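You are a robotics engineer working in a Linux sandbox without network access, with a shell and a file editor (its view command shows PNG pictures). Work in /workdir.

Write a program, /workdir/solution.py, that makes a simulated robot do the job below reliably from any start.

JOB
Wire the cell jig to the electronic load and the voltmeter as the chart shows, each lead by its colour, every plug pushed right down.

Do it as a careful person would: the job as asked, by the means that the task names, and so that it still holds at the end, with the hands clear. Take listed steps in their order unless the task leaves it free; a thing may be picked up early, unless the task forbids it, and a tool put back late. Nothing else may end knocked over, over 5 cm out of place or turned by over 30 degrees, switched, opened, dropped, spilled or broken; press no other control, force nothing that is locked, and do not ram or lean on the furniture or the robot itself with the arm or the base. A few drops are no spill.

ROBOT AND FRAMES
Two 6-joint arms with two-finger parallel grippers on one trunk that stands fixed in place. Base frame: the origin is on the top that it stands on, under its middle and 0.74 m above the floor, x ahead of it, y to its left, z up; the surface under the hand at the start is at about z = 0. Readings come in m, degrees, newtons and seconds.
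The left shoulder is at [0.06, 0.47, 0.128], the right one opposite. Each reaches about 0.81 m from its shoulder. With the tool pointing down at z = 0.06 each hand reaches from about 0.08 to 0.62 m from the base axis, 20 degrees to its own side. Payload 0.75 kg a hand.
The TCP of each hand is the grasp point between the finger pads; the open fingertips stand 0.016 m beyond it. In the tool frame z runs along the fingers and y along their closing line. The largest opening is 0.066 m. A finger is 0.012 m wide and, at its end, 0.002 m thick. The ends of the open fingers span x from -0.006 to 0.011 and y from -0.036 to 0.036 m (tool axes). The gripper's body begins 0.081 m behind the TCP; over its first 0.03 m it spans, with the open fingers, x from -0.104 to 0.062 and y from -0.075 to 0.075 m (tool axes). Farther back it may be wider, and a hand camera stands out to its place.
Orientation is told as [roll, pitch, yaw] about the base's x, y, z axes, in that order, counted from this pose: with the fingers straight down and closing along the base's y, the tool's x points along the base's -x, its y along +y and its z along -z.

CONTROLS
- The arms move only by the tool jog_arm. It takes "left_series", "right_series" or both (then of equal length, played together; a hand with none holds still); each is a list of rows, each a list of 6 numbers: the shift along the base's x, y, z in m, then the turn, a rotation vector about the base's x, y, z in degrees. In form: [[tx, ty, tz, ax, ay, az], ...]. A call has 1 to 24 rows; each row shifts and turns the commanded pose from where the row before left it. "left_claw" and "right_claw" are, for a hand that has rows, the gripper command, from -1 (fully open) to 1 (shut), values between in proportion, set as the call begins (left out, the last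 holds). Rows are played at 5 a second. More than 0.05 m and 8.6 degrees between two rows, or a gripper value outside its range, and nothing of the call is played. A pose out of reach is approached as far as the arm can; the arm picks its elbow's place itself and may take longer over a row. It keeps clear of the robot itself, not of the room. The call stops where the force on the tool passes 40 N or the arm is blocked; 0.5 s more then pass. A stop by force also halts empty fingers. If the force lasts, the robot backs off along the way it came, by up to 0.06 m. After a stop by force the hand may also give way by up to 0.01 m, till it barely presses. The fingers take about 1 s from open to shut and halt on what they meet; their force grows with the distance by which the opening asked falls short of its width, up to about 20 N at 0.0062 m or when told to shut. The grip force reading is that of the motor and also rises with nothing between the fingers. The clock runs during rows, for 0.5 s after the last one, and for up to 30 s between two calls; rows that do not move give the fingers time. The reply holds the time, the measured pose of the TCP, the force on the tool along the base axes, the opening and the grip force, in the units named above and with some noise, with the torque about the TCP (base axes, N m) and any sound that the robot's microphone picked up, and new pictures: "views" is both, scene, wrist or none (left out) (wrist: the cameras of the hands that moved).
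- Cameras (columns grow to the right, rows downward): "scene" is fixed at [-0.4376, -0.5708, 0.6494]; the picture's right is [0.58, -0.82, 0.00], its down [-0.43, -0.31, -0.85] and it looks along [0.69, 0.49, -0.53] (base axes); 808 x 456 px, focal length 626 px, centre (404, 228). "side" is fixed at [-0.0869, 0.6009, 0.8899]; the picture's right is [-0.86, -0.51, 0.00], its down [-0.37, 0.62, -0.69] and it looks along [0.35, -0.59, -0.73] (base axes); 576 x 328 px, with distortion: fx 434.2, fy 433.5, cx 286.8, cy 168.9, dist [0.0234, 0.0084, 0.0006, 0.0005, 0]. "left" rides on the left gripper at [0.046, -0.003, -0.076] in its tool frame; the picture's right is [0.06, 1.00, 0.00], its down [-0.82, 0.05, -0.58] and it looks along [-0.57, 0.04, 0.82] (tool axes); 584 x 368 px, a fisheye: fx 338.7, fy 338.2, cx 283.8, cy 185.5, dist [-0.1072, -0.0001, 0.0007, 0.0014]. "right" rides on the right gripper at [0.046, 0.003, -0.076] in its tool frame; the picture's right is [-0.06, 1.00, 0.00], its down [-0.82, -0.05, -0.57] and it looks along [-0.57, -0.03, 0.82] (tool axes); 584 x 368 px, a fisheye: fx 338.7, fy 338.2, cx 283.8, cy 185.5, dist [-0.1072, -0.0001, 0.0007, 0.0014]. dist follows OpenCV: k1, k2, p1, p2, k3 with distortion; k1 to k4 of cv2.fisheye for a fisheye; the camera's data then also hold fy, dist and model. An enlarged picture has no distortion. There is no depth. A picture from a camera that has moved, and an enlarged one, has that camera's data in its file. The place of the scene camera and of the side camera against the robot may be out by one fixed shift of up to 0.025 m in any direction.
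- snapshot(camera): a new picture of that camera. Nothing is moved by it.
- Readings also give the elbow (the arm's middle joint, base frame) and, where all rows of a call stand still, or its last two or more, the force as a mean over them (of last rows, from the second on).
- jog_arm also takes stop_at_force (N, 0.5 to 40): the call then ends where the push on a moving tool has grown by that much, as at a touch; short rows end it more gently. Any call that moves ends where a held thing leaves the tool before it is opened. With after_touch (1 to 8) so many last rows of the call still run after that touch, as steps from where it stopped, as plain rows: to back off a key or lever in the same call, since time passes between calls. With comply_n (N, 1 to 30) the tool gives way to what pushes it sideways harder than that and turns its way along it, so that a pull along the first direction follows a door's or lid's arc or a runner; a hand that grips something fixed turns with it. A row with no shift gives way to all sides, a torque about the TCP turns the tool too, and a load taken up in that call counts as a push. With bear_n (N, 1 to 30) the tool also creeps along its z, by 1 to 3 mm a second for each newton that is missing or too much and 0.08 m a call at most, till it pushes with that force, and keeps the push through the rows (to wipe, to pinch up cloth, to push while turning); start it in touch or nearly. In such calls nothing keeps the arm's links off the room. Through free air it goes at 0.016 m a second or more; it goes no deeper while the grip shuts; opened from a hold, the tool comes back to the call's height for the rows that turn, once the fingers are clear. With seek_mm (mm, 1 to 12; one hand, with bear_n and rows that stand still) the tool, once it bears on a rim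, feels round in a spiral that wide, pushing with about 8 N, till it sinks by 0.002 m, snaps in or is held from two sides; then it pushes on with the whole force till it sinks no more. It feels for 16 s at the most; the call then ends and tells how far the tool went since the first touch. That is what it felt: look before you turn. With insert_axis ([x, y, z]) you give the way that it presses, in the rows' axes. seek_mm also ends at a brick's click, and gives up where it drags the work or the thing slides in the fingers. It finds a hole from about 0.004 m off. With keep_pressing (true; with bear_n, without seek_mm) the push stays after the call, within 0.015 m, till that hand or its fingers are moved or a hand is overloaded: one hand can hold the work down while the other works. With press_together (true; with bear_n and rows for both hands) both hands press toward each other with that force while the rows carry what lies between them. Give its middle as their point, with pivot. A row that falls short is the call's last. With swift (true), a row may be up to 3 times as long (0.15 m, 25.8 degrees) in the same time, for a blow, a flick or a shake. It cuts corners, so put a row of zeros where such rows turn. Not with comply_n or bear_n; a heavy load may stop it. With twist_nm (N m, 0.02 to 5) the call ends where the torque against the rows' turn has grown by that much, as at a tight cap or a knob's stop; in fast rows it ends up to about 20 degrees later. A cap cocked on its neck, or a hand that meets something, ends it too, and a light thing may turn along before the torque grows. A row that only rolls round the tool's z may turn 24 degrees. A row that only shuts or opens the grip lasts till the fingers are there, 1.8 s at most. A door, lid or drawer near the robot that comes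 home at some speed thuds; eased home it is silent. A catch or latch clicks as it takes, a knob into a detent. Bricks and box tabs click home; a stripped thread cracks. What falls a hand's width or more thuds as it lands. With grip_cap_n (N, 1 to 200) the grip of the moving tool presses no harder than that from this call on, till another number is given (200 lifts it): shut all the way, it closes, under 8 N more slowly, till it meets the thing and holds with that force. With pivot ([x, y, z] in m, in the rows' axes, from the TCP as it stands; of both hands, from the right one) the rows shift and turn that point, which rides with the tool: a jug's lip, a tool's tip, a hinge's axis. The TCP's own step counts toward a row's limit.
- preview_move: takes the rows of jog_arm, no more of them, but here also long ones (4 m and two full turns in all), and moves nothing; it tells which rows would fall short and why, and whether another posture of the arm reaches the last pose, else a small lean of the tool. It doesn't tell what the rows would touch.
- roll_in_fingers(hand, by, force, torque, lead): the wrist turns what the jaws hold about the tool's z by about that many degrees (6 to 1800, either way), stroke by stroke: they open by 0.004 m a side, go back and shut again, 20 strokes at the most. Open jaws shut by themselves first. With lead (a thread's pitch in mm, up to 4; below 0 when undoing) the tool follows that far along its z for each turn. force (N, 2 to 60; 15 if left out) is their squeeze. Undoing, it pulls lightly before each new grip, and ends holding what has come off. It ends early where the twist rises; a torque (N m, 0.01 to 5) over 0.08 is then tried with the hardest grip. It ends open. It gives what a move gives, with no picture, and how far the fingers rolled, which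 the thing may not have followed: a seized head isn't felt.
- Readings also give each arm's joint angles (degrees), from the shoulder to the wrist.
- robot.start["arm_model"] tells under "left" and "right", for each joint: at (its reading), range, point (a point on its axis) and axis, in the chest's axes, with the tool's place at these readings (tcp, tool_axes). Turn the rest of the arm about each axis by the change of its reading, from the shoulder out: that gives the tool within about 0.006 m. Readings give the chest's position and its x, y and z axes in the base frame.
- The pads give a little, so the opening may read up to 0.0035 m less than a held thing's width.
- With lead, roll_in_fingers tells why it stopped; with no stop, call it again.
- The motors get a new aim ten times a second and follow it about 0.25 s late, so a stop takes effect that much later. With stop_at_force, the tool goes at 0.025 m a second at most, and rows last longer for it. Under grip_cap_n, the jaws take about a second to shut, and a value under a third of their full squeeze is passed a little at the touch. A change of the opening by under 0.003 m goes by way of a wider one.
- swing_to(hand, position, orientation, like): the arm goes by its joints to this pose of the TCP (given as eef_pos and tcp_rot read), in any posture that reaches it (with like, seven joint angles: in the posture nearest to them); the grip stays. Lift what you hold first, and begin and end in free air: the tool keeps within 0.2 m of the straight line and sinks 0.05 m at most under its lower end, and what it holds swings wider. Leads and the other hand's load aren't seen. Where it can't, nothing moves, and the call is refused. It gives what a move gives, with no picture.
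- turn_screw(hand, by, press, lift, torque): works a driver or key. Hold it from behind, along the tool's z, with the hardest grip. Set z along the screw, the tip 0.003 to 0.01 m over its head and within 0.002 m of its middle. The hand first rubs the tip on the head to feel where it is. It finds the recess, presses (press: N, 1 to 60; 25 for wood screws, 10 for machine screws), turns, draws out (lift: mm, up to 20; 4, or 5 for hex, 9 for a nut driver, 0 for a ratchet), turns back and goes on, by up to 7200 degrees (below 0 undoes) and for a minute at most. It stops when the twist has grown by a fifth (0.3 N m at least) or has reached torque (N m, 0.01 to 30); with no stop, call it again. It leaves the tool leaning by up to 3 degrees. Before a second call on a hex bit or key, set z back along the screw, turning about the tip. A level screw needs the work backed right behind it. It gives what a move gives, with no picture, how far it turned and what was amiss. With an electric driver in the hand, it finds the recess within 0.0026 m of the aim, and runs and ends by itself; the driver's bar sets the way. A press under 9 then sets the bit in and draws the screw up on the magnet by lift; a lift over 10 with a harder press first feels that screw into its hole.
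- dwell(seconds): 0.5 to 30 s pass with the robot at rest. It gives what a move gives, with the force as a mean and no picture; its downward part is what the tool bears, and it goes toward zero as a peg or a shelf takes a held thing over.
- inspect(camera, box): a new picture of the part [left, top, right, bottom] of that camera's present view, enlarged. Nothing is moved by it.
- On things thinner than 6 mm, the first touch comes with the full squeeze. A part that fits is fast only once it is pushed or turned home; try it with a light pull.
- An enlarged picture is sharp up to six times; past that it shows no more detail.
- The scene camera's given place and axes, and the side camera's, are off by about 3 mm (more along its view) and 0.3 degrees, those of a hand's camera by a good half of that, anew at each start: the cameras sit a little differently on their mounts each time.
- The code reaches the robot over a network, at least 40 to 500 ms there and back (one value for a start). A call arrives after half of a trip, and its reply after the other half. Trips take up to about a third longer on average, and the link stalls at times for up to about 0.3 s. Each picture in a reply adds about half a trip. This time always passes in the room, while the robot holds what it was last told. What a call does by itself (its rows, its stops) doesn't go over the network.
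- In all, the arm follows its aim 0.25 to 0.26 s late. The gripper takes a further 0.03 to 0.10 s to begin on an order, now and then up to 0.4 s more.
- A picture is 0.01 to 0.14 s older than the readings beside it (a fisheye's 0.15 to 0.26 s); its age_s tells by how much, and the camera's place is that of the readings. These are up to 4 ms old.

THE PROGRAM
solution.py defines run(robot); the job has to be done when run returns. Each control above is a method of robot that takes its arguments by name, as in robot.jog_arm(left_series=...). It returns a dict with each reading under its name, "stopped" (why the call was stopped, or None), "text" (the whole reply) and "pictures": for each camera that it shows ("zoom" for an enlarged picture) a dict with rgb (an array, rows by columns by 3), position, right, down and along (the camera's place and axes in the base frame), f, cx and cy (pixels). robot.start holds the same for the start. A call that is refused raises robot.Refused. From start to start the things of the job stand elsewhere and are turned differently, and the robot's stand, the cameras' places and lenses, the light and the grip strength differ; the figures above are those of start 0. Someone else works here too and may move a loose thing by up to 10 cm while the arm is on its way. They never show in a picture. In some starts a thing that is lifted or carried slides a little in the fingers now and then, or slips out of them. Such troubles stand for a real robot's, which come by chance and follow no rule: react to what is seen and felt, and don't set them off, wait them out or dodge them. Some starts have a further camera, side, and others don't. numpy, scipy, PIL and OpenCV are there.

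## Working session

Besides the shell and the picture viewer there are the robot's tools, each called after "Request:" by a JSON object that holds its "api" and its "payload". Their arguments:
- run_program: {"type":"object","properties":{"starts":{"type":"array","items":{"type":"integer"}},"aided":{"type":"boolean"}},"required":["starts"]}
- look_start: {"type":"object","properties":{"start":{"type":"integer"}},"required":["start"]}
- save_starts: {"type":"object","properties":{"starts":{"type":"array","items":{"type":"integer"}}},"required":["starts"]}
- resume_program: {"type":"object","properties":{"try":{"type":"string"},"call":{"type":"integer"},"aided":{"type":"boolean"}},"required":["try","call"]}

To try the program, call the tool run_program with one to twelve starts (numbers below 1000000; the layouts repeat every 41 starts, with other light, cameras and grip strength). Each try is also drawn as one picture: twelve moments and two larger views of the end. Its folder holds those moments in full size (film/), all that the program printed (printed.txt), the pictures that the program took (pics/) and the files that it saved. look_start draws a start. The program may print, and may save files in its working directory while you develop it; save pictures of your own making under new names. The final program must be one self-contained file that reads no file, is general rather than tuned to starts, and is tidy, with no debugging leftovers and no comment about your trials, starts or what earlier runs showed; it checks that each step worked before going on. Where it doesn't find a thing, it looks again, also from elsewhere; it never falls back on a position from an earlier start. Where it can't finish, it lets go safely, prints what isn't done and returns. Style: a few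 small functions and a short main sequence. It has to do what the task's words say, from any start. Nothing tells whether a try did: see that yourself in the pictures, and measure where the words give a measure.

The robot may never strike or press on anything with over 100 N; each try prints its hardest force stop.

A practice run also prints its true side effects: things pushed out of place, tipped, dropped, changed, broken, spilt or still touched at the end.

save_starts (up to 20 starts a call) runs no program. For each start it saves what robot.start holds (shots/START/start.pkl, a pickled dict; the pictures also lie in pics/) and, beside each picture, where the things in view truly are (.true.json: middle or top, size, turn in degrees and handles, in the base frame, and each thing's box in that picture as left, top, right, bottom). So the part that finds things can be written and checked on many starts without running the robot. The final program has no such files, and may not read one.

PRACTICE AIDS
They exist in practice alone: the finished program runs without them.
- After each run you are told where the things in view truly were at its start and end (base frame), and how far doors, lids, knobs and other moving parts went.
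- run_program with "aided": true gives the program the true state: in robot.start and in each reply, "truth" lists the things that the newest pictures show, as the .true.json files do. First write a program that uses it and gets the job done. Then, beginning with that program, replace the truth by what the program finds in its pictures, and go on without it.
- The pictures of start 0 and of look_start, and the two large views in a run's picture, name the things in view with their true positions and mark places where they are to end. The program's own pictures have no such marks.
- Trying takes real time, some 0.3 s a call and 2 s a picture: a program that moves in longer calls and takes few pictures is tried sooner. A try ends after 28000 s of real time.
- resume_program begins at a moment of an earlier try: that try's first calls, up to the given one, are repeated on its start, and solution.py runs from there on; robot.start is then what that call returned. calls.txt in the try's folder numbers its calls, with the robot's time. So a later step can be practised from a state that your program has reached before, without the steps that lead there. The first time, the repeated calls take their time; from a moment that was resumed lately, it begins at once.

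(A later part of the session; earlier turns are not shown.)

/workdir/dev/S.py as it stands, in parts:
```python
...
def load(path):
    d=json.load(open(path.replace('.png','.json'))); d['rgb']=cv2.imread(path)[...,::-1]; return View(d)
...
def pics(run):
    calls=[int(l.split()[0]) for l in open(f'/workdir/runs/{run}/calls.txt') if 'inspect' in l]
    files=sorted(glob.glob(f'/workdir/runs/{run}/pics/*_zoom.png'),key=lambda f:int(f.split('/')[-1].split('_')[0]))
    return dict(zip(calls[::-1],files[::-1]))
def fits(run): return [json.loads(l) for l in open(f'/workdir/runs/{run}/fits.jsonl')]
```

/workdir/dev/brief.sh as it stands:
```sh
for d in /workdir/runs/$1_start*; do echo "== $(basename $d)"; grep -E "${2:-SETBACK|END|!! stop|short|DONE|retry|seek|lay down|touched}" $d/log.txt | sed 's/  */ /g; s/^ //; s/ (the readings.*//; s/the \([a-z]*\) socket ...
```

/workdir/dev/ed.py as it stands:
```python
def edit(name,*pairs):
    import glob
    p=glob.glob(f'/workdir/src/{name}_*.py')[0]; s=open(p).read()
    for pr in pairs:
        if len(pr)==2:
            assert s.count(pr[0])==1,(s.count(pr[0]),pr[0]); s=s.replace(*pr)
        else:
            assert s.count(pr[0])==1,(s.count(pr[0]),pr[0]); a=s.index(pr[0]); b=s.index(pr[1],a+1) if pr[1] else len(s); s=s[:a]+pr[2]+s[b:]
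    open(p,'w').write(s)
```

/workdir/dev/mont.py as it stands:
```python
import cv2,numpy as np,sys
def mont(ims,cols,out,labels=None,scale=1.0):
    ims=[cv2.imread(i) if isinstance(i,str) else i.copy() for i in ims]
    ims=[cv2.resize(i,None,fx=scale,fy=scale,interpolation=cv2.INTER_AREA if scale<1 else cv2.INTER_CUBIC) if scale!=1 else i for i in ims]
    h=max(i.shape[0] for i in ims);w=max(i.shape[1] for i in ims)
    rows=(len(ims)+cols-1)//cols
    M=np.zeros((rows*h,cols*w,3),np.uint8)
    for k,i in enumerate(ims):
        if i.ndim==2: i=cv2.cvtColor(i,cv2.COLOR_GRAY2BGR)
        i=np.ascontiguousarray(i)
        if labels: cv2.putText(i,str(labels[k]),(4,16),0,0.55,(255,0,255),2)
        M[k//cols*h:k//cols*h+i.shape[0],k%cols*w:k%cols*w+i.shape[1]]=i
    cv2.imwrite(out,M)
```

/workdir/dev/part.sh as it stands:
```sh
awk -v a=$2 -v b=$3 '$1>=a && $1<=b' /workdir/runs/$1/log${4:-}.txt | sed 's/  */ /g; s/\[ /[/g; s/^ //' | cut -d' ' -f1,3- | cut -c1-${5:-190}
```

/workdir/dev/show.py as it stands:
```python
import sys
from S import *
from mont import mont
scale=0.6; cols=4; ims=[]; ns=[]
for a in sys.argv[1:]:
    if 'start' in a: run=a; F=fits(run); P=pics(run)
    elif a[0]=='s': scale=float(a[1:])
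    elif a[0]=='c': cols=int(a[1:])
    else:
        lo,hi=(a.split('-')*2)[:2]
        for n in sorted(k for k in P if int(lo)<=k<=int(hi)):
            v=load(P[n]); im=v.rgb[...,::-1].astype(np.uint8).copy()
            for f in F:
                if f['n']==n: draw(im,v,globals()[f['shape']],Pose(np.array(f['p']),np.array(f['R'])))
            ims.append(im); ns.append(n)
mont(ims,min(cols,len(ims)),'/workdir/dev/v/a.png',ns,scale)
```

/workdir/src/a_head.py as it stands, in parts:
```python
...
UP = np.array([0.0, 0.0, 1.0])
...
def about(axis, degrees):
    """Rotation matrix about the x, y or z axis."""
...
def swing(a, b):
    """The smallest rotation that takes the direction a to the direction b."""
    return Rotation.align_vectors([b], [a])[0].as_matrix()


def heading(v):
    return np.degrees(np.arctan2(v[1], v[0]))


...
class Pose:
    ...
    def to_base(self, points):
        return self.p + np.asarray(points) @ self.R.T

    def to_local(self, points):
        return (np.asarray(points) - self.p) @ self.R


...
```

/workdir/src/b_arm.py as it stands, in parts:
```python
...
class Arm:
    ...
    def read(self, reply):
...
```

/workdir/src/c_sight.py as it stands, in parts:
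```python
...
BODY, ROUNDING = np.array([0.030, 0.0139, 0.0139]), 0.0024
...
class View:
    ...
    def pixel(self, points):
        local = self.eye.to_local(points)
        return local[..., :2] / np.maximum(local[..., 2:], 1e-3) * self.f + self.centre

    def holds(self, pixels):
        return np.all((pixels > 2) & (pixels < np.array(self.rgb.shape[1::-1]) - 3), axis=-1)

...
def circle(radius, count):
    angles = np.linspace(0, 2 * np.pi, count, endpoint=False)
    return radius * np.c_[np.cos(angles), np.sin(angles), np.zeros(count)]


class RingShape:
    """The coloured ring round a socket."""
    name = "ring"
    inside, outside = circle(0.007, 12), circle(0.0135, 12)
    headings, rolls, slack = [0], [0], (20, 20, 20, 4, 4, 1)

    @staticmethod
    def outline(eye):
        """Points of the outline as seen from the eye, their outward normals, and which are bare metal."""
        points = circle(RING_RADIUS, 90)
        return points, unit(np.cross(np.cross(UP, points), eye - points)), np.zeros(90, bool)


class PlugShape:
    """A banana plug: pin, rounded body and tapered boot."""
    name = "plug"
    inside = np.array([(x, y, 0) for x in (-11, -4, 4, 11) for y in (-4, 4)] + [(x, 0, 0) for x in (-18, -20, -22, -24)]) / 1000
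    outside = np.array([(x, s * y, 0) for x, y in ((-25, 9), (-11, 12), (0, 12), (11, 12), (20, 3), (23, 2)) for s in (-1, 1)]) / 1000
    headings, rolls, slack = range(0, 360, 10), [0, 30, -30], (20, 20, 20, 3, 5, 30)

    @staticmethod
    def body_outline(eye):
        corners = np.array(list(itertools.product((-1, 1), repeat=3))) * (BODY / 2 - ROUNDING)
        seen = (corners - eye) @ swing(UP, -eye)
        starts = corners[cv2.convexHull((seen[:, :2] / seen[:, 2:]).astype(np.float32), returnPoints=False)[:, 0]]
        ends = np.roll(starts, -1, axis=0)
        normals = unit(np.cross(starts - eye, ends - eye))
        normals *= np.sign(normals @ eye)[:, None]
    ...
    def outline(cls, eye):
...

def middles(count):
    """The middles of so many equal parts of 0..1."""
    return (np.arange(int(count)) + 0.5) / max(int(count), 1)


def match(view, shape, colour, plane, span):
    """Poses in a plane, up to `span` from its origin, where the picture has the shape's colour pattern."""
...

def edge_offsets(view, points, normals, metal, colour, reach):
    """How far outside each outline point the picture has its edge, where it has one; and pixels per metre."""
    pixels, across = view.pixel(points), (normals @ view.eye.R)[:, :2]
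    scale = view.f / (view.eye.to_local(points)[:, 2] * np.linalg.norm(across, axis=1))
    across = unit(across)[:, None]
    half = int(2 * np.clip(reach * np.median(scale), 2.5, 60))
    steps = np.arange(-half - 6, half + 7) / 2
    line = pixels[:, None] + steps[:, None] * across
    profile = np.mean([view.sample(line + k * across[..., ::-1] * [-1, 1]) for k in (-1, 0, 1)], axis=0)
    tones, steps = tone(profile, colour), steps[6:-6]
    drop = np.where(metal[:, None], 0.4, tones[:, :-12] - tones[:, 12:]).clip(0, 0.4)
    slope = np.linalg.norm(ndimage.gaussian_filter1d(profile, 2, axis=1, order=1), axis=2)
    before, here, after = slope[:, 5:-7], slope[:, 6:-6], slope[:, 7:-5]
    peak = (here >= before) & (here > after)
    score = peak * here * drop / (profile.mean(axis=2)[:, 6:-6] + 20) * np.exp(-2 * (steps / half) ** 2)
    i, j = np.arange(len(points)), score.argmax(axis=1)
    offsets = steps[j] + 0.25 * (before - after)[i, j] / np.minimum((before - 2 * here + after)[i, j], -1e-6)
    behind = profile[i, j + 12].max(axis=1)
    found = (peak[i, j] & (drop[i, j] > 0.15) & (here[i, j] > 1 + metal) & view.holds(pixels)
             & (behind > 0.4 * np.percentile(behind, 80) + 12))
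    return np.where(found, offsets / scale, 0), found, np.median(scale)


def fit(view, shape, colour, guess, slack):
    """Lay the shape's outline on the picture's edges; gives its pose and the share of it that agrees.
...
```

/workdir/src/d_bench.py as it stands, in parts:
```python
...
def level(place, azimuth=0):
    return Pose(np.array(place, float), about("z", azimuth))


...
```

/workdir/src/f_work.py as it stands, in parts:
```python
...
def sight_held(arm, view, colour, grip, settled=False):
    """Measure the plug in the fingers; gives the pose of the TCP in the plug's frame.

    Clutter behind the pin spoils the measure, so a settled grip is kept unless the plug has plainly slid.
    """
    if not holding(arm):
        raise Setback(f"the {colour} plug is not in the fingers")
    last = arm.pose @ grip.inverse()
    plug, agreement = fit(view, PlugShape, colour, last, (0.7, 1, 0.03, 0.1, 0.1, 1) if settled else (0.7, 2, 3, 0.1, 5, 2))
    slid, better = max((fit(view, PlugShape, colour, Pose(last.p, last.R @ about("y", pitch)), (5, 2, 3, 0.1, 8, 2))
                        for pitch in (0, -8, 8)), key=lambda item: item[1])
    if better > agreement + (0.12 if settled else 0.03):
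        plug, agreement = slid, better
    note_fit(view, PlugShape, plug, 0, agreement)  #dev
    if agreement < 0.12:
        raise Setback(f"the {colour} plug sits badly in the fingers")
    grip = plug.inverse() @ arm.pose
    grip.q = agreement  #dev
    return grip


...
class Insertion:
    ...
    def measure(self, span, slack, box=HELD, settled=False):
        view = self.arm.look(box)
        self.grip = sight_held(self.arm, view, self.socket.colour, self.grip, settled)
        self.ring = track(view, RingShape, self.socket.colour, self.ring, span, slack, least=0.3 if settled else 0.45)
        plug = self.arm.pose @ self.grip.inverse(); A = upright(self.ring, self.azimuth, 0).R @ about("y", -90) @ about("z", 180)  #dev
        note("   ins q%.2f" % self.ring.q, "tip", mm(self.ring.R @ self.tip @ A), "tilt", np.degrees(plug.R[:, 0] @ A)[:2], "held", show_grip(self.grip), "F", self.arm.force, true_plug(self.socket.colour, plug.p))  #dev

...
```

Request:
{"api": "run_program", "payload": {"starts": [1,6,7,8], "aided": true}}

```text
start 1: the program ran to its end; ended at 517 s after 327 calls; force stops 0; side effects: none; picture: runs/014_start1/film.png
truly, at the start (base frame, m): red test lead middle [0.257, -0.024, 0.003]; red banana plug middle [0.254, 0.2, 0.007], turned -97.0 degrees; red banana plug middle [0.26, -0.247, 0.007], turned -98.0 degrees; black test lead middle [0.306, -0.119, 0.003]; black banana plug middle [0.322, 0.099, 0.011], turned -133.0 degrees; black banana plug middle [0.314, -0.34, 0.007], turned 161.0 degrees; yellow test lead middle [0.181, -0.034, 0.003]; yellow banana plug middle [0.203, 0.188, 0.007], turned -103.0 degrees; yellow banana plug middle [0.159, -0.257, 0.007], turned -104.0 degrees; blue test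 lead middle [0.318, -0.042, 0.004]; blue banana plug middle [0.317, 0.181, 0.007], turned -89.0 degrees; blue banana plug middle [0.327, -0.264, 0.007], turned 115.0 degrees; electronic load middle [0.44, 0.2, 0.023], turned -95.0 degrees; cell test jig middle [0.442, -0.025, 0.029], turned -90.0 degrees; bench voltmeter middle [0.428, -0.233, 0.02], turned -88.0 degrees; wiring chart middle [0.631, -0.007, 0.133], turned -90.0 degrees
truly, at the end (base frame, m): red test lead middle [0.437, 0.111, 0.144]; red banana plug middle [0.401, 0.228, 0.058], turned -179.0 degrees; red banana plug middle [0.4, 0.041, 0.046], turned 3.0 degrees; black test lead middle [0.431, 0.048, 0.142]; black banana plug middle [0.397, 0.179, 0.058], turned -179.0 degrees; black banana plug middle [0.4, -0.091, 0.046], turned 3.0 degrees; yellow test lead middle [0.418, -0.142, 0.145]; yellow banana plug middle [0.4, -0.003, 0.046], turned 176.0 degrees; yellow banana plug middle [0.387, -0.26, 0.052], turned 4.0 degrees; blue test lead middle [0.43, -0.134, 0.155]; blue banana plug middle [0.4, -0.047, 0.046], turned 166.0 degrees; blue banana plug middle [0.385, -0.21, 0.052], turned 8.0 degrees; green terminal plug middle [0.325, 0.433, 0.019], turned -90.0 degrees; silver knob middle [0.26, 0.473, 0.014], turned 90.0 degrees; cell sensing card middle [0.383, 0.433, 0.026], turned -90.0 degrees; bench voltmeter middle [0.428, -0.233, 0.02], turned -88.0 degrees

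start 6: the program ran to its end; ended at 575 s after 348 calls; force stops 1, the hardest at 52 N; side effects: none; picture: runs/014_start6/film.png
truly, at the start (base frame, m): red test lead middle [0.261, 0.17, 0.003]; red banana plug middle [0.284, 0.392, 0.007], turned -103.0 degrees; red banana plug middle [0.238, -0.053, 0.007], turned -103.0 degrees; black test lead middle [0.3, 0.069, 0.003]; black banana plug middle [0.259, 0.287, 0.007], turned 140.0 degrees; black banana plug middle [0.34, -0.15, 0.007], turned 143.0 degrees; yellow test lead middle [0.183, -0.051, 0.003]; yellow banana plug middle [0.224, 0.169, 0.007], turned -108.0 degrees; yellow banana plug middle [0.142, -0.271, 0.007], turned -109.0 degrees; blue test lead middle [0.301, -0.026, 0.004]; blue banana plug middle [0.337, 0.187, 0.007], turned 103.0 degrees; blue banana plug middle [0.325, -0.245, 0.007], turned -46.0 degrees; bench voltmeter middle [0.435, -0.197, 0.02], turned -89.0 degrees; cell test jig middle [0.442, 0.025, 0.029], turned -90.0 degrees; electronic load middle [0.445, 0.22, 0.023], turned -91.0 degrees; wiring chart middle [0.627, -0.011, 0.133], turned -90.0 degrees
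truly, at the end (base frame, m): red test lead middle [0.388, 0.193, 0.065]; red banana plug middle [0.404, 0.246, 0.058], turned 174.0 degrees; red banana plug middle [0.4, 0.091, 0.046], turned 1.0 degrees; black test lead middle [0.414, 0.046, 0.081]; black banana plug middle [0.403, 0.196, 0.058], turned 179.0 degrees; black banana plug middle [0.4, -0.041, 0.046], turned 1.0 degrees; yellow test lead middle [0.423, -0.1, 0.138]; yellow banana plug middle [0.4, 0.047, 0.046], turned 179.0 degrees; yellow banana plug middle [0.393, -0.223, 0.052], turned 7.0 degrees; blue test lead middle [0.383, -0.064, 0.056]; blue banana plug middle [0.4, 0.003, 0.046], turned 160.0 degrees; blue banana plug middle [0.393, -0.172, 0.052], turned 5.0 degrees; green terminal plug middle [0.325, 0.483, 0.019], turned -90.0 degrees; silver knob middle [0.26, 0.523, 0.014], turned 90.0 degrees; cell sensing card middle [0.383, 0.483, 0.026], turned -90.0 degrees; bench voltmeter middle [0.435, -0.197, 0.02], turned -89.0 degrees

start 7: the program ran to its end; ended at 214 s after 115 calls; force stops 3, the hardest at 51 N; side effects: none; picture: runs/014_start7/film.png
truly, at the start (base frame, m): red test lead middle [0.148, -0.065, 0.003]; red banana plug middle [0.149, 0.158, 0.007], turned -98.0 degrees; red banana plug middle [0.147, -0.289, 0.007], turned -99.0 degrees; black test lead middle [0.23, -0.081, 0.003]; black banana plug middle [0.227, 0.142, 0.007], turned -89.0 degrees; black banana plug middle [0.228, -0.305, 0.007], turned -87.0 degrees; yellow test lead middle [0.125, 0.011, 0.003]; yellow banana plug middle [0.137, 0.234, 0.007], turned -101.0 degrees; yellow banana plug middle [0.112, -0.212, 0.007], turned -102.0 degrees; blue test lead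 middle [0.213, -0.157, 0.003]; blue banana plug middle [0.21, 0.066, 0.007], turned -92.0 degrees; blue banana plug middle [0.219, -0.381, 0.007], turned -96.0 degrees; cell test jig middle [0.342, -0.075, 0.029], turned -90.0 degrees; electronic load middle [0.327, 0.125, 0.023], turned -86.0 degrees; wiring chart middle [0.519, -0.089, 0.133], turned -90.0 degrees; bench voltmeter middle [0.338, -0.283, 0.02], turned -94.0 degrees
truly, at the end (base frame, m): red test lead middle [0.148, -0.065, 0.003]; red banana plug middle [0.149, 0.158, 0.007], turned -98.0 degrees; red banana plug middle [0.147, -0.289, 0.007], turned -99.0 degrees; black test lead middle [0.296, -0.031, 0.064]; black banana plug middle [0.222, 0.136, 0.007], turned -107.0 degrees; black banana plug middle [0.3, -0.141, 0.046], turned -1.0 degrees; yellow test lead middle [0.125, 0.011, 0.003]; yellow banana plug middle [0.137, 0.234, 0.007], turned -101.0 degrees; yellow banana plug middle [0.112, -0.212, 0.007], turned -102.0 degrees; blue test lead middle [0.214, -0.157, 0.003]; blue banana plug middle [0.21, 0.066, 0.007], turned -92.0 degrees; blue banana plug middle [0.218, -0.381, 0.007], turned -83.0 degrees; cell sensing card middle [0.283, 0.383, 0.026], turned -90.0 degrees; green terminal plug middle [0.225, 0.383, 0.019], turned -90.0 degrees; cell sensing card middle [0.345, 0.383, 0.026], turned 90.0 degrees; silver knob middle [0.16, 0.423, 0.014], turned 90.0 degrees
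Not done: the red socket of the load has no plug.
Not done: the black socket of the load has no plug.
Not done: the red socket of the jig has no plug.
Not done: the yellow socket of the jig has no plug.
Not done: the blue socket of the jig has no plug.
Not done: the blue socket of the voltmeter has no plug.
Not done: the yellow socket of the voltmeter has no plug.

start 8: the program ran to its end; ended at 542 s after 281 calls; force stops 0; side effects: none; picture: runs/014_start8/film.png
truly, at the start (base frame, m): red test lead middle [0.205, -0.027, 0.003]; red banana plug middle [0.197, 0.196, 0.007], turned -95.0 degrees; red banana plug middle [0.214, -0.251, 0.007], turned -96.0 degrees; black test lead middle [0.288, -0.019, 0.003]; black banana plug middle [0.281, 0.205, 0.007], turned -96.0 degrees; black banana plug middle [0.294, -0.242, 0.007], turned -97.0 degrees; yellow test lead middle [0.169, 0.047, 0.003]; yellow banana plug middle [0.174, 0.27, 0.007], turned -99.0 degrees; yellow banana plug middle [0.163, -0.176, 0.007], turned -100.0 degrees; blue test lead middle [0.249, -0.082, 0.003]; blue banana plug middle [0.238, 0.141, 0.007], turned -95.0 degrees; blue banana plug middle [0.26, -0.305, 0.007], turned -96.0 degrees; bench voltmeter middle [0.387, -0.253, 0.02], turned -94.0 degrees; electronic load middle [0.38, 0.205, 0.023], turned -83.0 degrees; cell test jig middle [0.392, -0.025, 0.029], turned -90.0 degrees; wiring chart middle [0.574, -0.025, 0.133], turned -90.0 degrees
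truly, at the end (base frame, m): red test lead middle [0.39, 0.114, 0.139]; red banana plug middle [0.336, 0.225, 0.058], turned 179.0 degrees; red banana plug middle [0.35, 0.041, 0.046], turned 5.0 degrees; black test lead middle [0.384, 0.053, 0.137]; black banana plug middle [0.342, 0.176, 0.058], turned 178.0 degrees; black banana plug middle [0.35, -0.091, 0.046], turned 5.0 degrees; yellow test lead middle [0.38, -0.14, 0.137]; yellow banana plug middle [0.35, -0.003, 0.046], turned 177.0 degrees; yellow banana plug middle [0.343, -0.275, 0.052], turned 0.0 degrees; blue test lead middle [0.398, -0.139, 0.144]; blue banana plug middle [0.35, -0.047, 0.046], turned 156.0 degrees; blue banana plug middle [0.347, -0.225, 0.052], turned 4.0 degrees; green terminal plug middle [0.275, 0.433, 0.019], turned -90.0 degrees; cell sensing card middle [0.333, 0.433, 0.026], turned -90.0 degrees; silver knob middle [0.21, 0.473, 0.014], turned 90.0 degrees; bench voltmeter middle [0.387, -0.253, 0.02], turned -94.0 degrees
```

```bash
cd /workdir && sh dev/brief.sh 014 | grep -v DONE | grep -v "seek 20 snap sank"
```

```text
== 014_start1
56 touched [-8.3 17. 7.3]
58 SETBACK the fingers did not get round the black plug
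69 touched [ 0.4 -5.9 9.6]
81 seek 20 None ['[-0.0101, -0.002, -0.0007]']
92 seek 22 sank ['[0.0004, 0.0023, -0.0134]']
97 seek 25 snap sank ['[0.0001, 0.0004, -0.0055]']
115 touched [ 0.2 -1.3 9.7]
131 seek 20 sank ['[-0.0036, 0.0027, -0.0132]']
136 seek 22 snap sank ['[-0.0004, 0.0001, -0.0049]']
195 seek 20 sank ['[-0.0017, -0.0022, -0.0128]']
200 seek 22 snap sank ['[0.0001, 0.0002, -0.0039]']
215 touched [-0.3 0.5 11.8]
227 seek 20 sank ['[0.0063, 0.0026, -0.0091]']
238 seek 22 snap sank ['[0.0007, 0.0, -0.0069]']
256 touched [ 1. -5.6 14.4]
272 seek 20 sank ['[-0.0053, 0.0014, -0.0113]']
277 seek 22 snap sank ['[-0.0005, 0.0002, -0.0062]']
305 seek 20 None ['[-0.0038, 0.0086, -0.0007]']
311 retry: lost sight of the yellow ring
321 seek 25 snap sank ['[-0.0038, -0.0038, -0.0179]']
327 END wall 1219 cpu 26
== 014_start6
38 seek 20 sank ['[0.0017, 0.0032, -0.0111]']
43 seek 22 snap sank ['[-0.0006, -0.0001, -0.0072]']
70 seek 20 sank ['[-0.003, 0.0033, -0.0134]']
75 seek 22 snap sank ['[-0.0004, -0.0002, -0.0049]']
107 seek 20 None ['[-0.0022, -0.0069, -0.0013]']
118 seek 22 snap sank ['[-0.0025, -0.0025, -0.0172]']
135 mv l 5 [345.3 165.0 14.6] trail [-8.6 -8.5 39.4] F [-1.8 5.1 1. ] w 29.4 q [-63 34 92 35 78 25] !! the force on the tool passed its limit at 52 N
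135 SETBACK the left arm did not get where it was sent
148 touched [-12. 9.8 19.7]
150 SETBACK the fingers did not get round the blue plug
163 touched [-9.6 12.3 9.7]
165 SETBACK the fingers did not get round the blue plug
176 touched [-8.5 9.6 17. ]
185 retry: lost sight of the blue ring
190 retry: lost sight of the blue ring
200 seek 25 snap sank ['[-0.0024, 0.0025, -0.0183]']
264 seek 20 sank ['[0.0069, 0.0021, -0.0086]']
269 seek 22 snap sank ['[-0.0008, 0.0006, -0.0068]']
299 retry: lost sight of the yellow ring
309 seek 22 sank ['[-0.0035, 0.0034, -0.0125]']
314 seek 25 snap sank ['[0.0001, -0.0001, -0.0059]']
348 END wall 1378 cpu 31
== 014_start7
49 seek 20 sank ['[-0.0034, -0.0011, -0.0133]']
54 seek 22 snap sank ['[-0.0002, -0.0001, -0.0043]']
69 mv l 6 [220.3 130.8 17.3] trail [-10.0 11.2 36.5] F [ 1.1 -7.2 3.6] w 27.9 q [-74 40 82 18 99 6] !! the force on the tool passed its limit at 45 N
69 SETBACK the left arm did not get where it was sent
82 mv l 5 [220.0 132.0 16.7] trail [-7.7 15.2 23.4] F [-0.6 -2.6 2.3] w 27.9 q [-76 39 84 21 97 11] !! the force on the tool passed its limit at 51 N
82 SETBACK the left arm did not get where it was sent
97 touched [-0.4 -4.9 13.8]
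99 SETBACK the fingers did not get round the black plug
112 mv l 4 [220.1 127.8 17.5] trail [-5.0 4.7 21.7] F [ 1. -4.3 3.5] w 27.9 q [-74 40 81 18 99 6] !! the force on the tool passed its limit at 40 N
112 SETBACK the left arm did not get where it was sent
115 END wall 345 cpu 13
== 014_start8
26 touched [-1. 2.5 13.2]
55 touched [-8.3 12.1 14.2]
69 seek 20 sank ['[-0.004, 0.0028, -0.0127]']
74 seek 22 snap sank ['[-0.0001, 0.0001, -0.0051]']
194 seek 20 None ['[0.0045, 0.0015, -0.0012]']
207 seek 22 snap sank ['[-0.0008, 0.0001, -0.0174]']
238 seek 20 sank ['[0.003, 0.0034, -0.0119]']
243 seek 22 snap sank ['[0.0, -0.0002, -0.0062]']
281 END wall 1111 cpu 24
```

View /workdir/runs/014_start6/film.png

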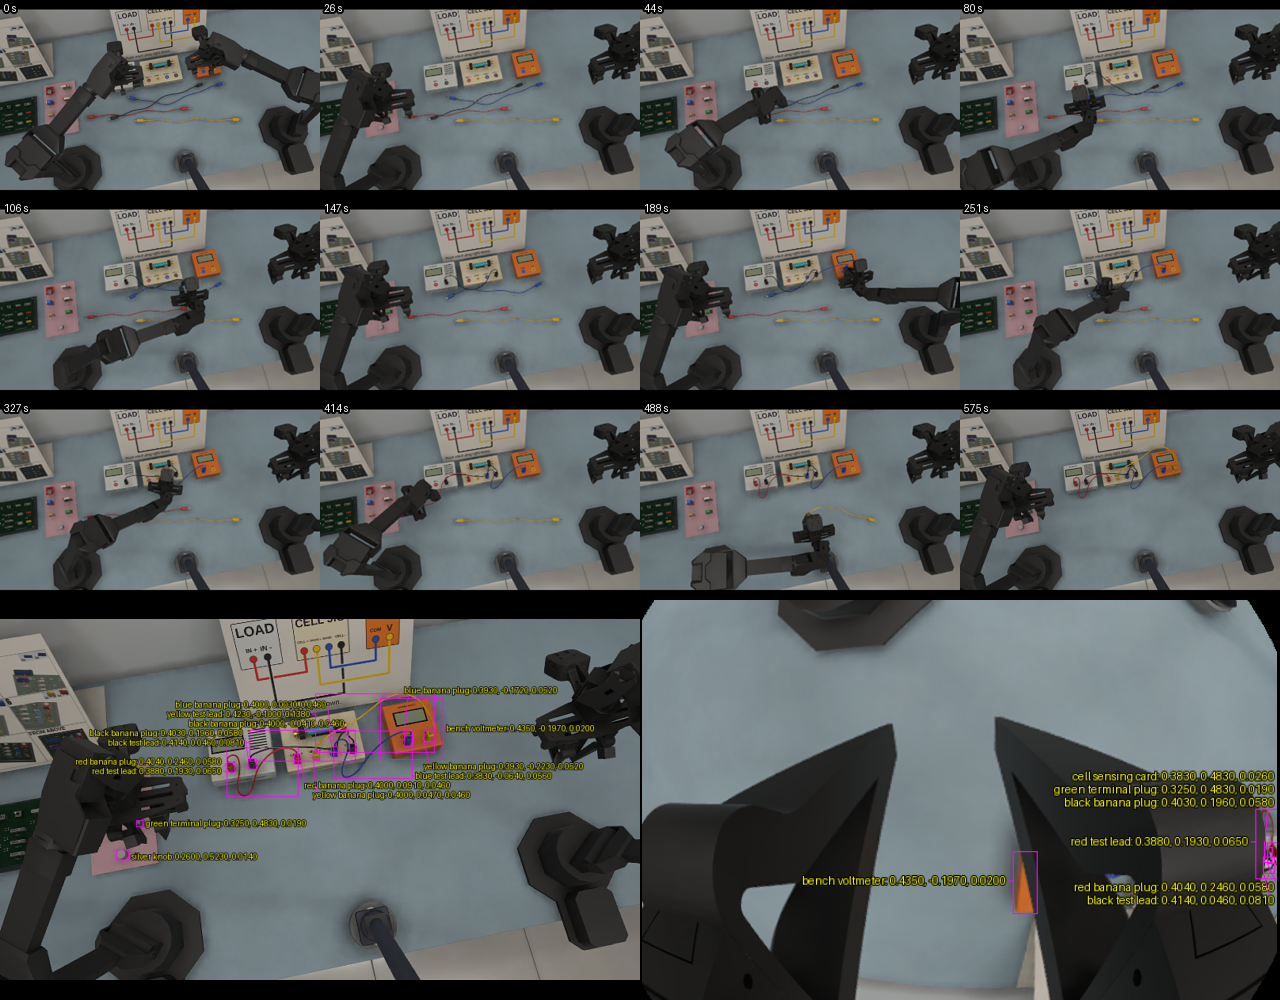

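```bash
cd /workdir/dev && sh part.sh 014_start7 64 69 2 120 | grep track; sh part.sh 014_start6 130 165 2 120| grep track; sh part.sh 014_start1 50 58 2 120 | grep track; python show.py 014_start7 68 81 014_start6 130-134 147-150 014_start1 55-58 s0.45 c5
```

```text
64 track plug black 0.80 [216.4 141.4 4.7] ypr[101 -3.4 -2.4] moved [1.4 5.0 -2.3]
66 track plug black 0.65 [223.2 142.6 -3.7] ypr[102 -5.9 -7.2] moved [6.7 1.2 -8.3]
68 track plug black 0.34 [234.1 135.8 -21.8] ypr[102 -4.3 30.1] moved [10.9 -6.8 -18.1]
130 track plug blue 0.65 [350.6 173.7 2.9] ypr[91 -0.5 -10.0] moved [-0.1 2.5 0.5]
132 track plug blue 0.74 [349.8 174.5 3.8] ypr[91 -0.8 1.0] moved [-0.8 0.8 0.9]
134 track plug blue 0.54 [359.3 182.7 -20.6] ypr[91 0.8 30.3] moved [9.4 8.2 -24.5]
141 track plug blue 0.74 [350.8 172.1 2.5] ypr[91 -2.2 -4.3] moved [-1.7 11.9 -4.4]
143 track plug blue 0.65 [351.0 174.3 2.3] ypr[91 -0.1 -10.6] moved [0.2 2.3 -0.2]
145 track plug blue 0.72 [349.8 175.0 3.6] ypr[92 -0.6 1.4] moved [-1.3 0.6 1.3]
147 track plug blue 0.48 [354.6 178.7 -4.8] ypr[92 -0.7 -29.0] moved [4.9 3.7 -8.4]
150 track plug blue 0.56 [355.1 179.1 -5.5] ypr[92 0.6 -29.3] moved [0.4 0.5 -0.7]
156 track plug blue 0.76 [350.5 172.1 2.4] ypr[91 -1.1 -4.8] moved [-2.1 11.4 -4.5]
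158 track plug blue 0.67 [351.0 174.1 2.6] ypr[91 -0.4 -10.5] moved [0.5 2.0 0.2]
160 track plug blue 0.71 [349.9 175.0 3.8] ypr[92 -0.4 1.5] moved [-1.2 0.9 1.2]
162 track plug blue 0.55 [353.0 176.1 0.5] ypr[92 -0.7 -23.0] moved [3.1 1.1 -3.3]
165 track plug blue 0.54 [359.3 183.4 -20.5] ypr[92 1.1 29.9] moved [6.3 7.3 -21.0]
51 track plug black 0.86 [307.4 87.6 -3.0] ypr[80 0.6 -0.9] moved [-2.3 5.0 -10.0]
53 track plug black 0.64 [306.0 88.5 -1.8] ypr[80 -2.3 0.1] moved [-1.4 0.9 1.3]
55 track plug black 0.62 [306.2 88.4 -1.6] ypr[80 -2.5 0.4] moved [0.3 -0.0 0.1]
58 track plug black 0.62 [306.0 89.1 -1.5] ypr[80 -2.2 2.6] moved [-0.3 0.7 0.2]
```

View /workdir/dev/v/a.png

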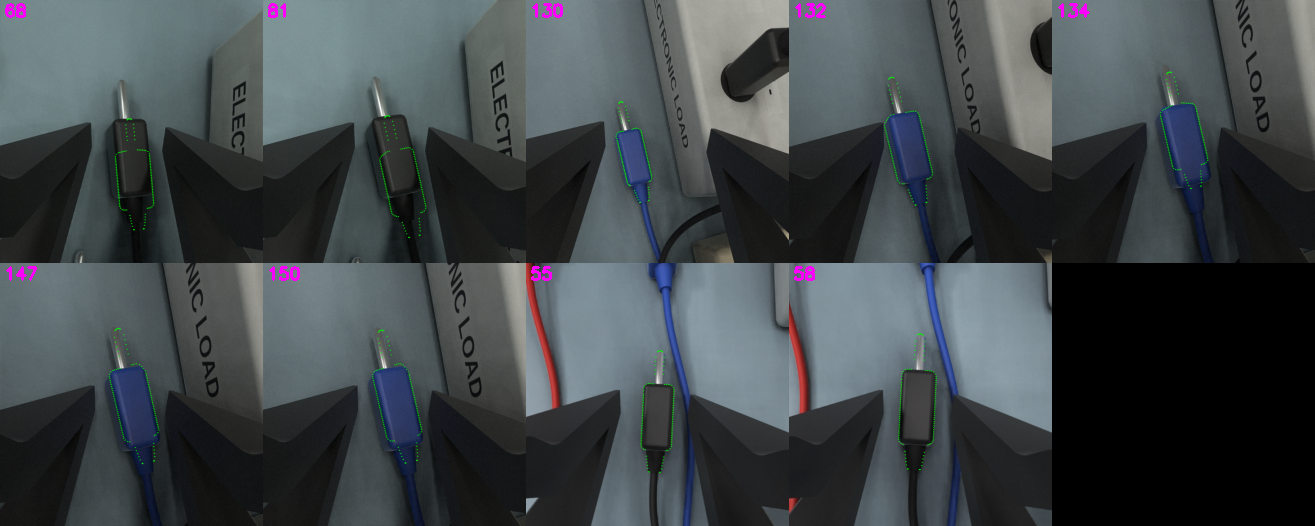

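```bash
cd /workdir/dev && cat > lying.py <<'E'
# sequences of close-ups of lying plugs: (run, colour, [(call, picture, recorded pose)], first guess)
import re,os
from S import *
def sequences(pattern):
    out=[]
    for d in sorted(glob.glob('/workdir/runs/'+pattern)):
        run=os.path.basename(d)
        if not os.path.exists(d+'/log2.txt'): continue
        P=pics(run); F=fits(run); L=open(d+'/log2.txt').read().split('\n'); cur=None
        for l in L:
            if ' pick ' in l: cur=None
            m=re.match(r'\s*(\d+).*track plug (\w+) ([\d.]+) .*moved \[(.*)\]',l)
            if m:
                n=int(m[1]); f=[f for f in F if f['n']==n][-1]; pose=Pose(np.array(f['p']),np.array(f['R']))
                if cur is None:
                    cur=[]; out.append((run,m[2],cur,level(pose.p-np.array(m[4].split(),float)/1000,heading(pose.R[:,0]))))
                cur.append((n,P[n],pose))
    return out
E
python - <<'E'
from ed import edit
edit('c',("        seen = (corners - eye) @ swing(UP, -eye)\n","        facing = eye * (np.abs(eye) - BODY / 2 > GRAZING * np.linalg.norm(eye))\n        seen = (corners - facing) @ swing(UP, -facing)\n"),
("RING_RADIUS = 0.0096\n","GRAZING = 0.3  # a face seen at a smaller sine than this mirrors its surroundings\nRING_RADIUS = 0.0096\n"))
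E
cat > t9.py <<'E'
import S
from lying import *
seqs=sequences('01[014]_*'); print(len(seqs))
res={}
for run,c,seq,g in seqs:
    ref=seq[0][2]
    for k,(n,pic,pose) in enumerate(seq[:4]):
        v=load(pic); ms=sorted(match(v,PlugShape,c,ref,0.02),key=lambda m:-m[1])[:1]
        row=[]
        for G in (0.0,0.15,0.25,0.35,0.45):
            S.GRAZING=G
            row.append(max(fit(v,PlugShape,c,x,(8,8,8,3,5,5))[1] for x in [ref,Pose(pose.p,ref.R)]+[m[0] for m in ms]))
        res.setdefault(c,[]).append(row)
for c,r in res.items(): print(c,len(r),np.mean(r,0),np.percentile(r,10,axis=0))
E
time python t9.py
```

```text
49
black 99 [0.6499 0.679  0.6895 0.6897 0.6886] [0.3629 0.3561 0.3718 0.3793 0.3793]
blue 44 [0.6839 0.7132 0.7345 0.7353 0.7353] [0.4755 0.5285 0.5731 0.5731 0.5731]
red 24 [0.7256 0.7273 0.7285 0.7285 0.7285] [0.5028 0.5179 0.5182 0.5182 0.5182]
yellow 24 [0.6719 0.6742 0.674  0.674  0.674 ] [0.5088 0.5109 0.5109 0.5109 0.5109]
real	1m15.905s
user	1m14.252s
sys	0m0.239s
```

```bash
cd /workdir/dev && cat >> S.py <<'E'
def crop(v,shape,pose,colour,label='',w=200,h=380,span=0.075):
    c=v.pixel(pose.p+pose.R[:,0]*0.003); k=h/(v.f/v.eye.to_local(pose.p)[2]*span)
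    M=np.array([[k,0,w/2-c[0]*k],[0,k,h/2-c[1]*k]])
    im=cv2.warpAffine((255*(v.rgb[...,::-1]/255)**0.6).astype(np.uint8),M,(w,h),flags=cv2.INTER_CUBIC)
    X,N,m=shape.outline(pose.to_local(v.eye.p))
    o,f,s=edge_offsets(v,pose.to_base(X),N@pose.R.T,m,colour,0.0005)
    for q,oo,ff in zip(v.pixel(pose.to_base(X)),o,f):
        q=M@np.r_[q,1]
        if abs(q).max()<3000: cv2.circle(im,tuple(np.round(q*16).astype(int).tolist()),14,(0,0,255) if not ff else (0,255,0) if abs(oo)<0.00015 else (0,255,255),-1,cv2.LINE_AA,4)
    cv2.putText(im,label,(2,14),0,0.42,(255,0,255),1)
    return im
E
cat > t10.py <<'E'
from lying import *
from mont import mont
out=[]
for run,c,seq,g in sequences('01[014]_*'):
    ref=seq[0][2]
    for k,(n,pic,pose) in enumerate(seq[:4]):
        v=load(pic); ms=sorted(match(v,PlugShape,c,ref,0.02),key=lambda m:-m[1])[:1]
        p,q=max((fit(v,PlugShape,c,x,(8,8,8,3,5,5)) for x in [ref,Pose(pose.p,ref.R)]+[m[0] for m in ms]),key=lambda x:x[1])
        out.append((q,crop(v,PlugShape,p,c,'%s %d %.2f'%(run.replace('_start',':'),n,q))))
out.sort(key=lambda x:x[0]); mont([o[1] for o in out[:28:2]],7,'v/a.png')
E
python t10.py
```

```text
(no output)
```

View /workdir/dev/v/a.png

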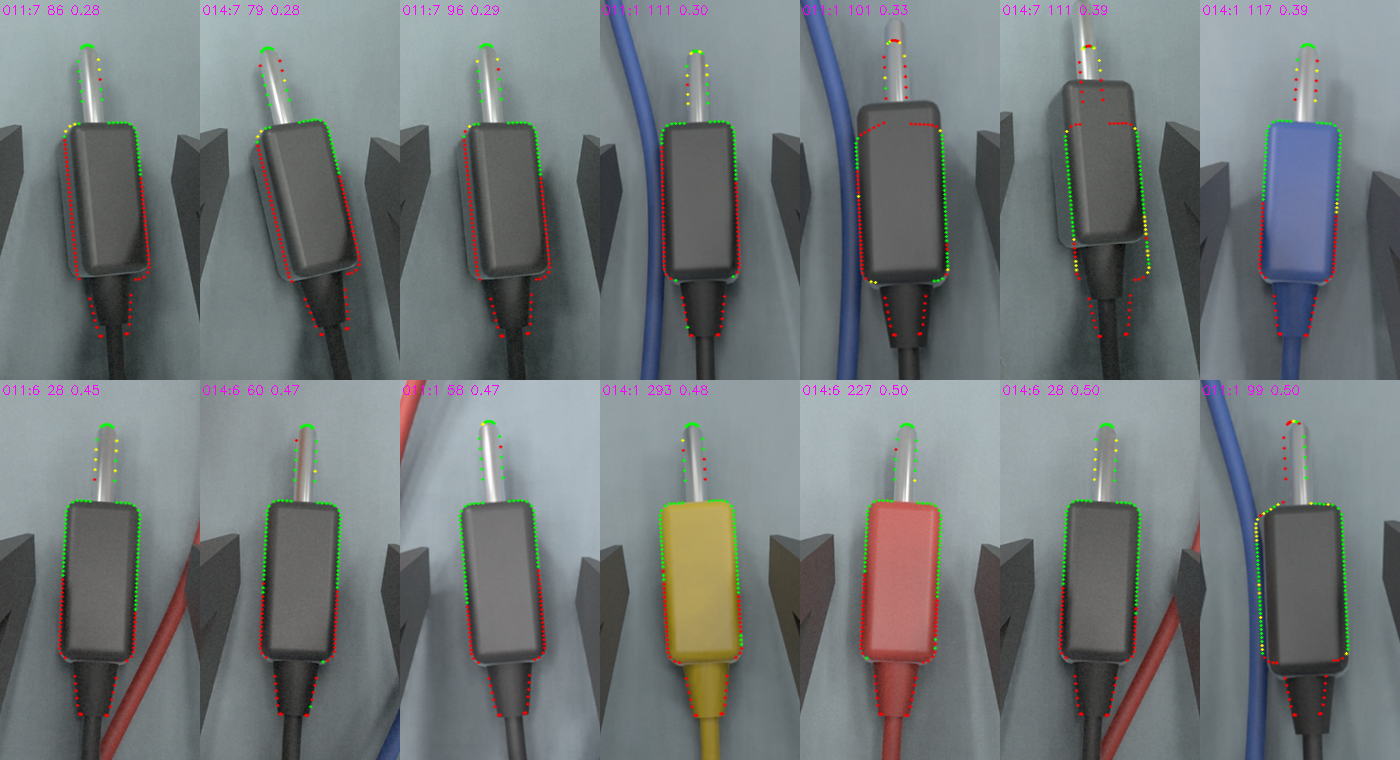

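```bash
cd /workdir/dev && python - <<'E'
from ed import edit
edit('c',("    headings, rolls, slack = [0], [0], (20, 20, 20, 4, 4, 1)\n","    headings, rolls, slack, gloom = [0], [0], (20, 20, 20, 4, 4, 1), 0\n"),
("    headings, rolls, slack = range(0, 360, 10), [0, 30, -30], (20, 20, 20, 3, 5, 30)\n","    headings, rolls, slack, gloom = range(0, 360, 10), [0, 30, -30], (20, 20, 20, 3, 5, 30), 0\n"),
("def middles(count):",'''class HeldShape(PlugShape):
    """A plug in the hand: an edge against something dark is likely a finger's."""
    gloom = 0.4


def middles(count):'''),
("def edge_offsets(view, points, normals, metal, colour, reach):","def edge_offsets(view, points, normals, metal, colour, reach, gloom=0):"),
("""(here[i, j] > 1 + metal) & view.holds(pixels)
             & (behind > 0.4 * np.percentile(behind, 80) + 12))""","""(here[i, j] > 0.6 + 1.4 * metal) & view.holds(pixels)
             & (behind > gloom * (np.percentile(behind, 80) + 30)))"""))
import re
p='/workdir/src/f_work.py'; s=open(p).read(); s=s.replace('fit(view, PlugShape,','fit(view, HeldShape,'); open(p,'w').write(s)
E
python t10.py
```

```text
(no output)
```

View /workdir/dev/v/a.png

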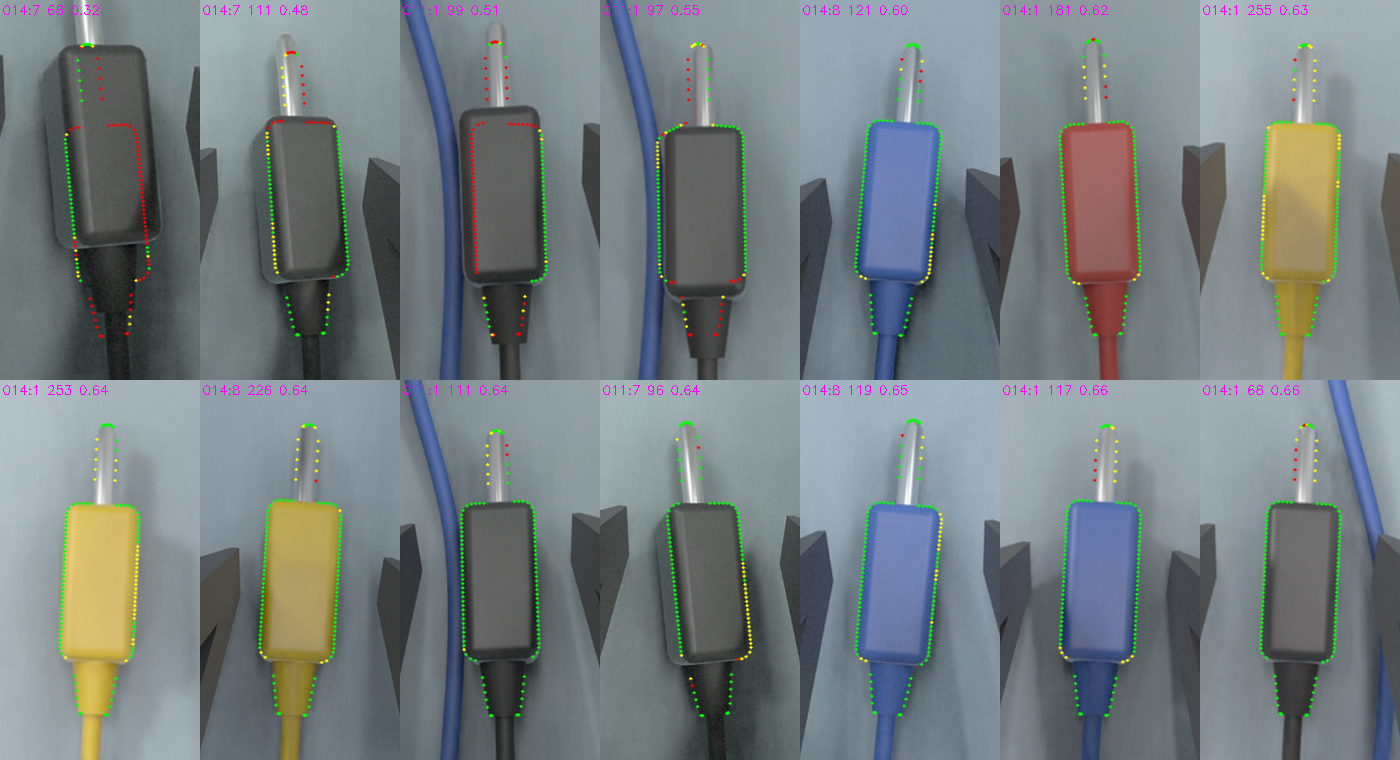

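```bash
cd /workdir/dev && python - <<'E'
from ed import edit
edit('c',("        offsets, found, scale = edge_offsets(view, pose.to_base(points), normals @ pose.R.T, metal, colour, reach)\n",
"        offsets, found, scale = edge_offsets(view, pose.to_base(points), normals @ pose.R.T, metal, colour, reach, shape.gloom)\n"),
("weighted = slopes.T * weights / (2 * noise) ** 2","weighted = slopes.T * weights / (2 * noise + COARSE * reach) ** 2"),
("RING_RADIUS = 0.0096\n","RING_RADIUS = 0.0096\nCOARSE = 2\n"))
E
cat > bank.py <<'E'
# best-known poses for every tracked picture of the given runs -> bank/RUN.pkl
import sys,os,re,pickle
from S import *
from multiprocessing import Pool
os.makedirs('bank',exist_ok=True); cv2.setNumThreads(0)
def do(d):
    run=os.path.basename(d); rng=np.random.default_rng(0); out=[]
    P=pics(run); F=fits(run)
    for l in open(d+'/log2.txt'):
        m=re.match(r'\s*(\d+).*track (\w+) (\w+) ([\d.]+) .*moved \[(.*)\]',l)
        if not m: continue
        n=int(m[1]); shape=PlugShape if m[2]=='plug' else RingShape; c=m[3]
        f=[f for f in F if f['n']==n and f['shape']==shape.__name__][-1]; pose=Pose(np.array(f['p']),np.array(f['R']))
        last=Pose(pose.p-np.array(m[5].split(),float)/1000,pose.R if shape is RingShape else about('z',heading(pose.R[:,0])))
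        v=load(P[n]); gs=[pose,last]+[g for g,_ in sorted(match(v,shape,c,last,0.025),key=lambda m:-m[1])[:2]]
        sl=(3,5,5) if shape is PlugShape else (2,2,1)
        best=max((fit(v,shape,c,g,(r,8,8)+sl) for g in gs for r in (8,2)),key=lambda x:x[1])
        if best[1]<0.7:
            for g in gs:
                for s in (0.8,0.87,0.94,1.06):
                    best=max(best,fit(v,shape,c,Pose(v.eye.p+s*(g.p-v.eye.p)+rng.normal(size=3)*0.0007,g.R),(3,3,3)+sl),key=lambda x:x[1])
        out.append(dict(run=run,n=n,pic=P[n],shape=shape.__name__,c=c,p=best[0].p,R=best[0].R,q=best[1],q0=float(m[4]),last=last.p))
    pickle.dump(out,open(f'bank/{run}.pkl','wb'))
if __name__=='__main__':
    with Pool(2) as p: p.map(do,[d for a in sys.argv[1:] for d in sorted(glob.glob(f'/workdir/runs/{a}'))],1)
E
cat > worst.py <<'E'
import sys,pickle
from S import *
from mont import mont
B=[b for f in glob.glob(f'bank/{sys.argv[2]}.pkl') for b in pickle.load(open(f,'rb')) if b['shape']==sys.argv[1]]
B.sort(key=lambda b:b['q']); print(len(B),np.percentile([b['q'] for b in B],[1,5,10,50]))
ring=sys.argv[1]=='RingShape'
mont([crop(load(b['pic']),globals()[b['shape']],Pose(b['p'],b['R']),b['c'],'%s %d %.2f %.2f'%(b['run'].replace('_start',':'),b['n'],b['q'],b['q0']),*((220,170,0.03) if ring else ())) for b in B[:24 if ring else 7]],6 if ring else 7,'v/a.png')
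E
export OMP_NUM_THREADS=1; time python bank.py '01[014]_*'; python worst.py PlugShape '*'; python worst.py RingShape '*'
```

```text
204 [0.5977 0.6416 0.6688 0.789 ]
265 [0.1417 0.4944 0.5752 0.8922]multiprocessing.pool.RemoteTraceback: 
"""
Traceback (most recent call last):
  File "/workdir/dev/bank.py", line 13, in do
    f=[f for f in F if f['n']==n and f['shape']==shape.__name__][-1]; pose=Pose(np.array(f['p']),np.array(f['R']))
      ~~~~~~~~~~~~~~~~~~~~~~~~~~~~~~~~~~~~~~~~~~~~~~~~~~~~~~~~~~^^^^
IndexError: list index out of range
"""

The above exception was the direct cause of the following exception:

Traceback (most recent call last):
  File "/workdir/dev/bank.py", line 25, in <module>
    with Pool(2) as p: p.map(do,[d for a in sys.argv[1:] for d in sorted(glob.glob(f'/workdir/runs/{a}'))],1)
                       ~~~~~^^^^^^^^^^^^^^^^^^^^^^^^^^^^^^^^^^^^^^^^^^^^^^^^^^^^^^^^^^^^^^^^^^^^^^^^^^^^^^^^^
IndexError: list index out of range

real	0m34.698s
user	1m1.807s
sys	0m0.467s
```

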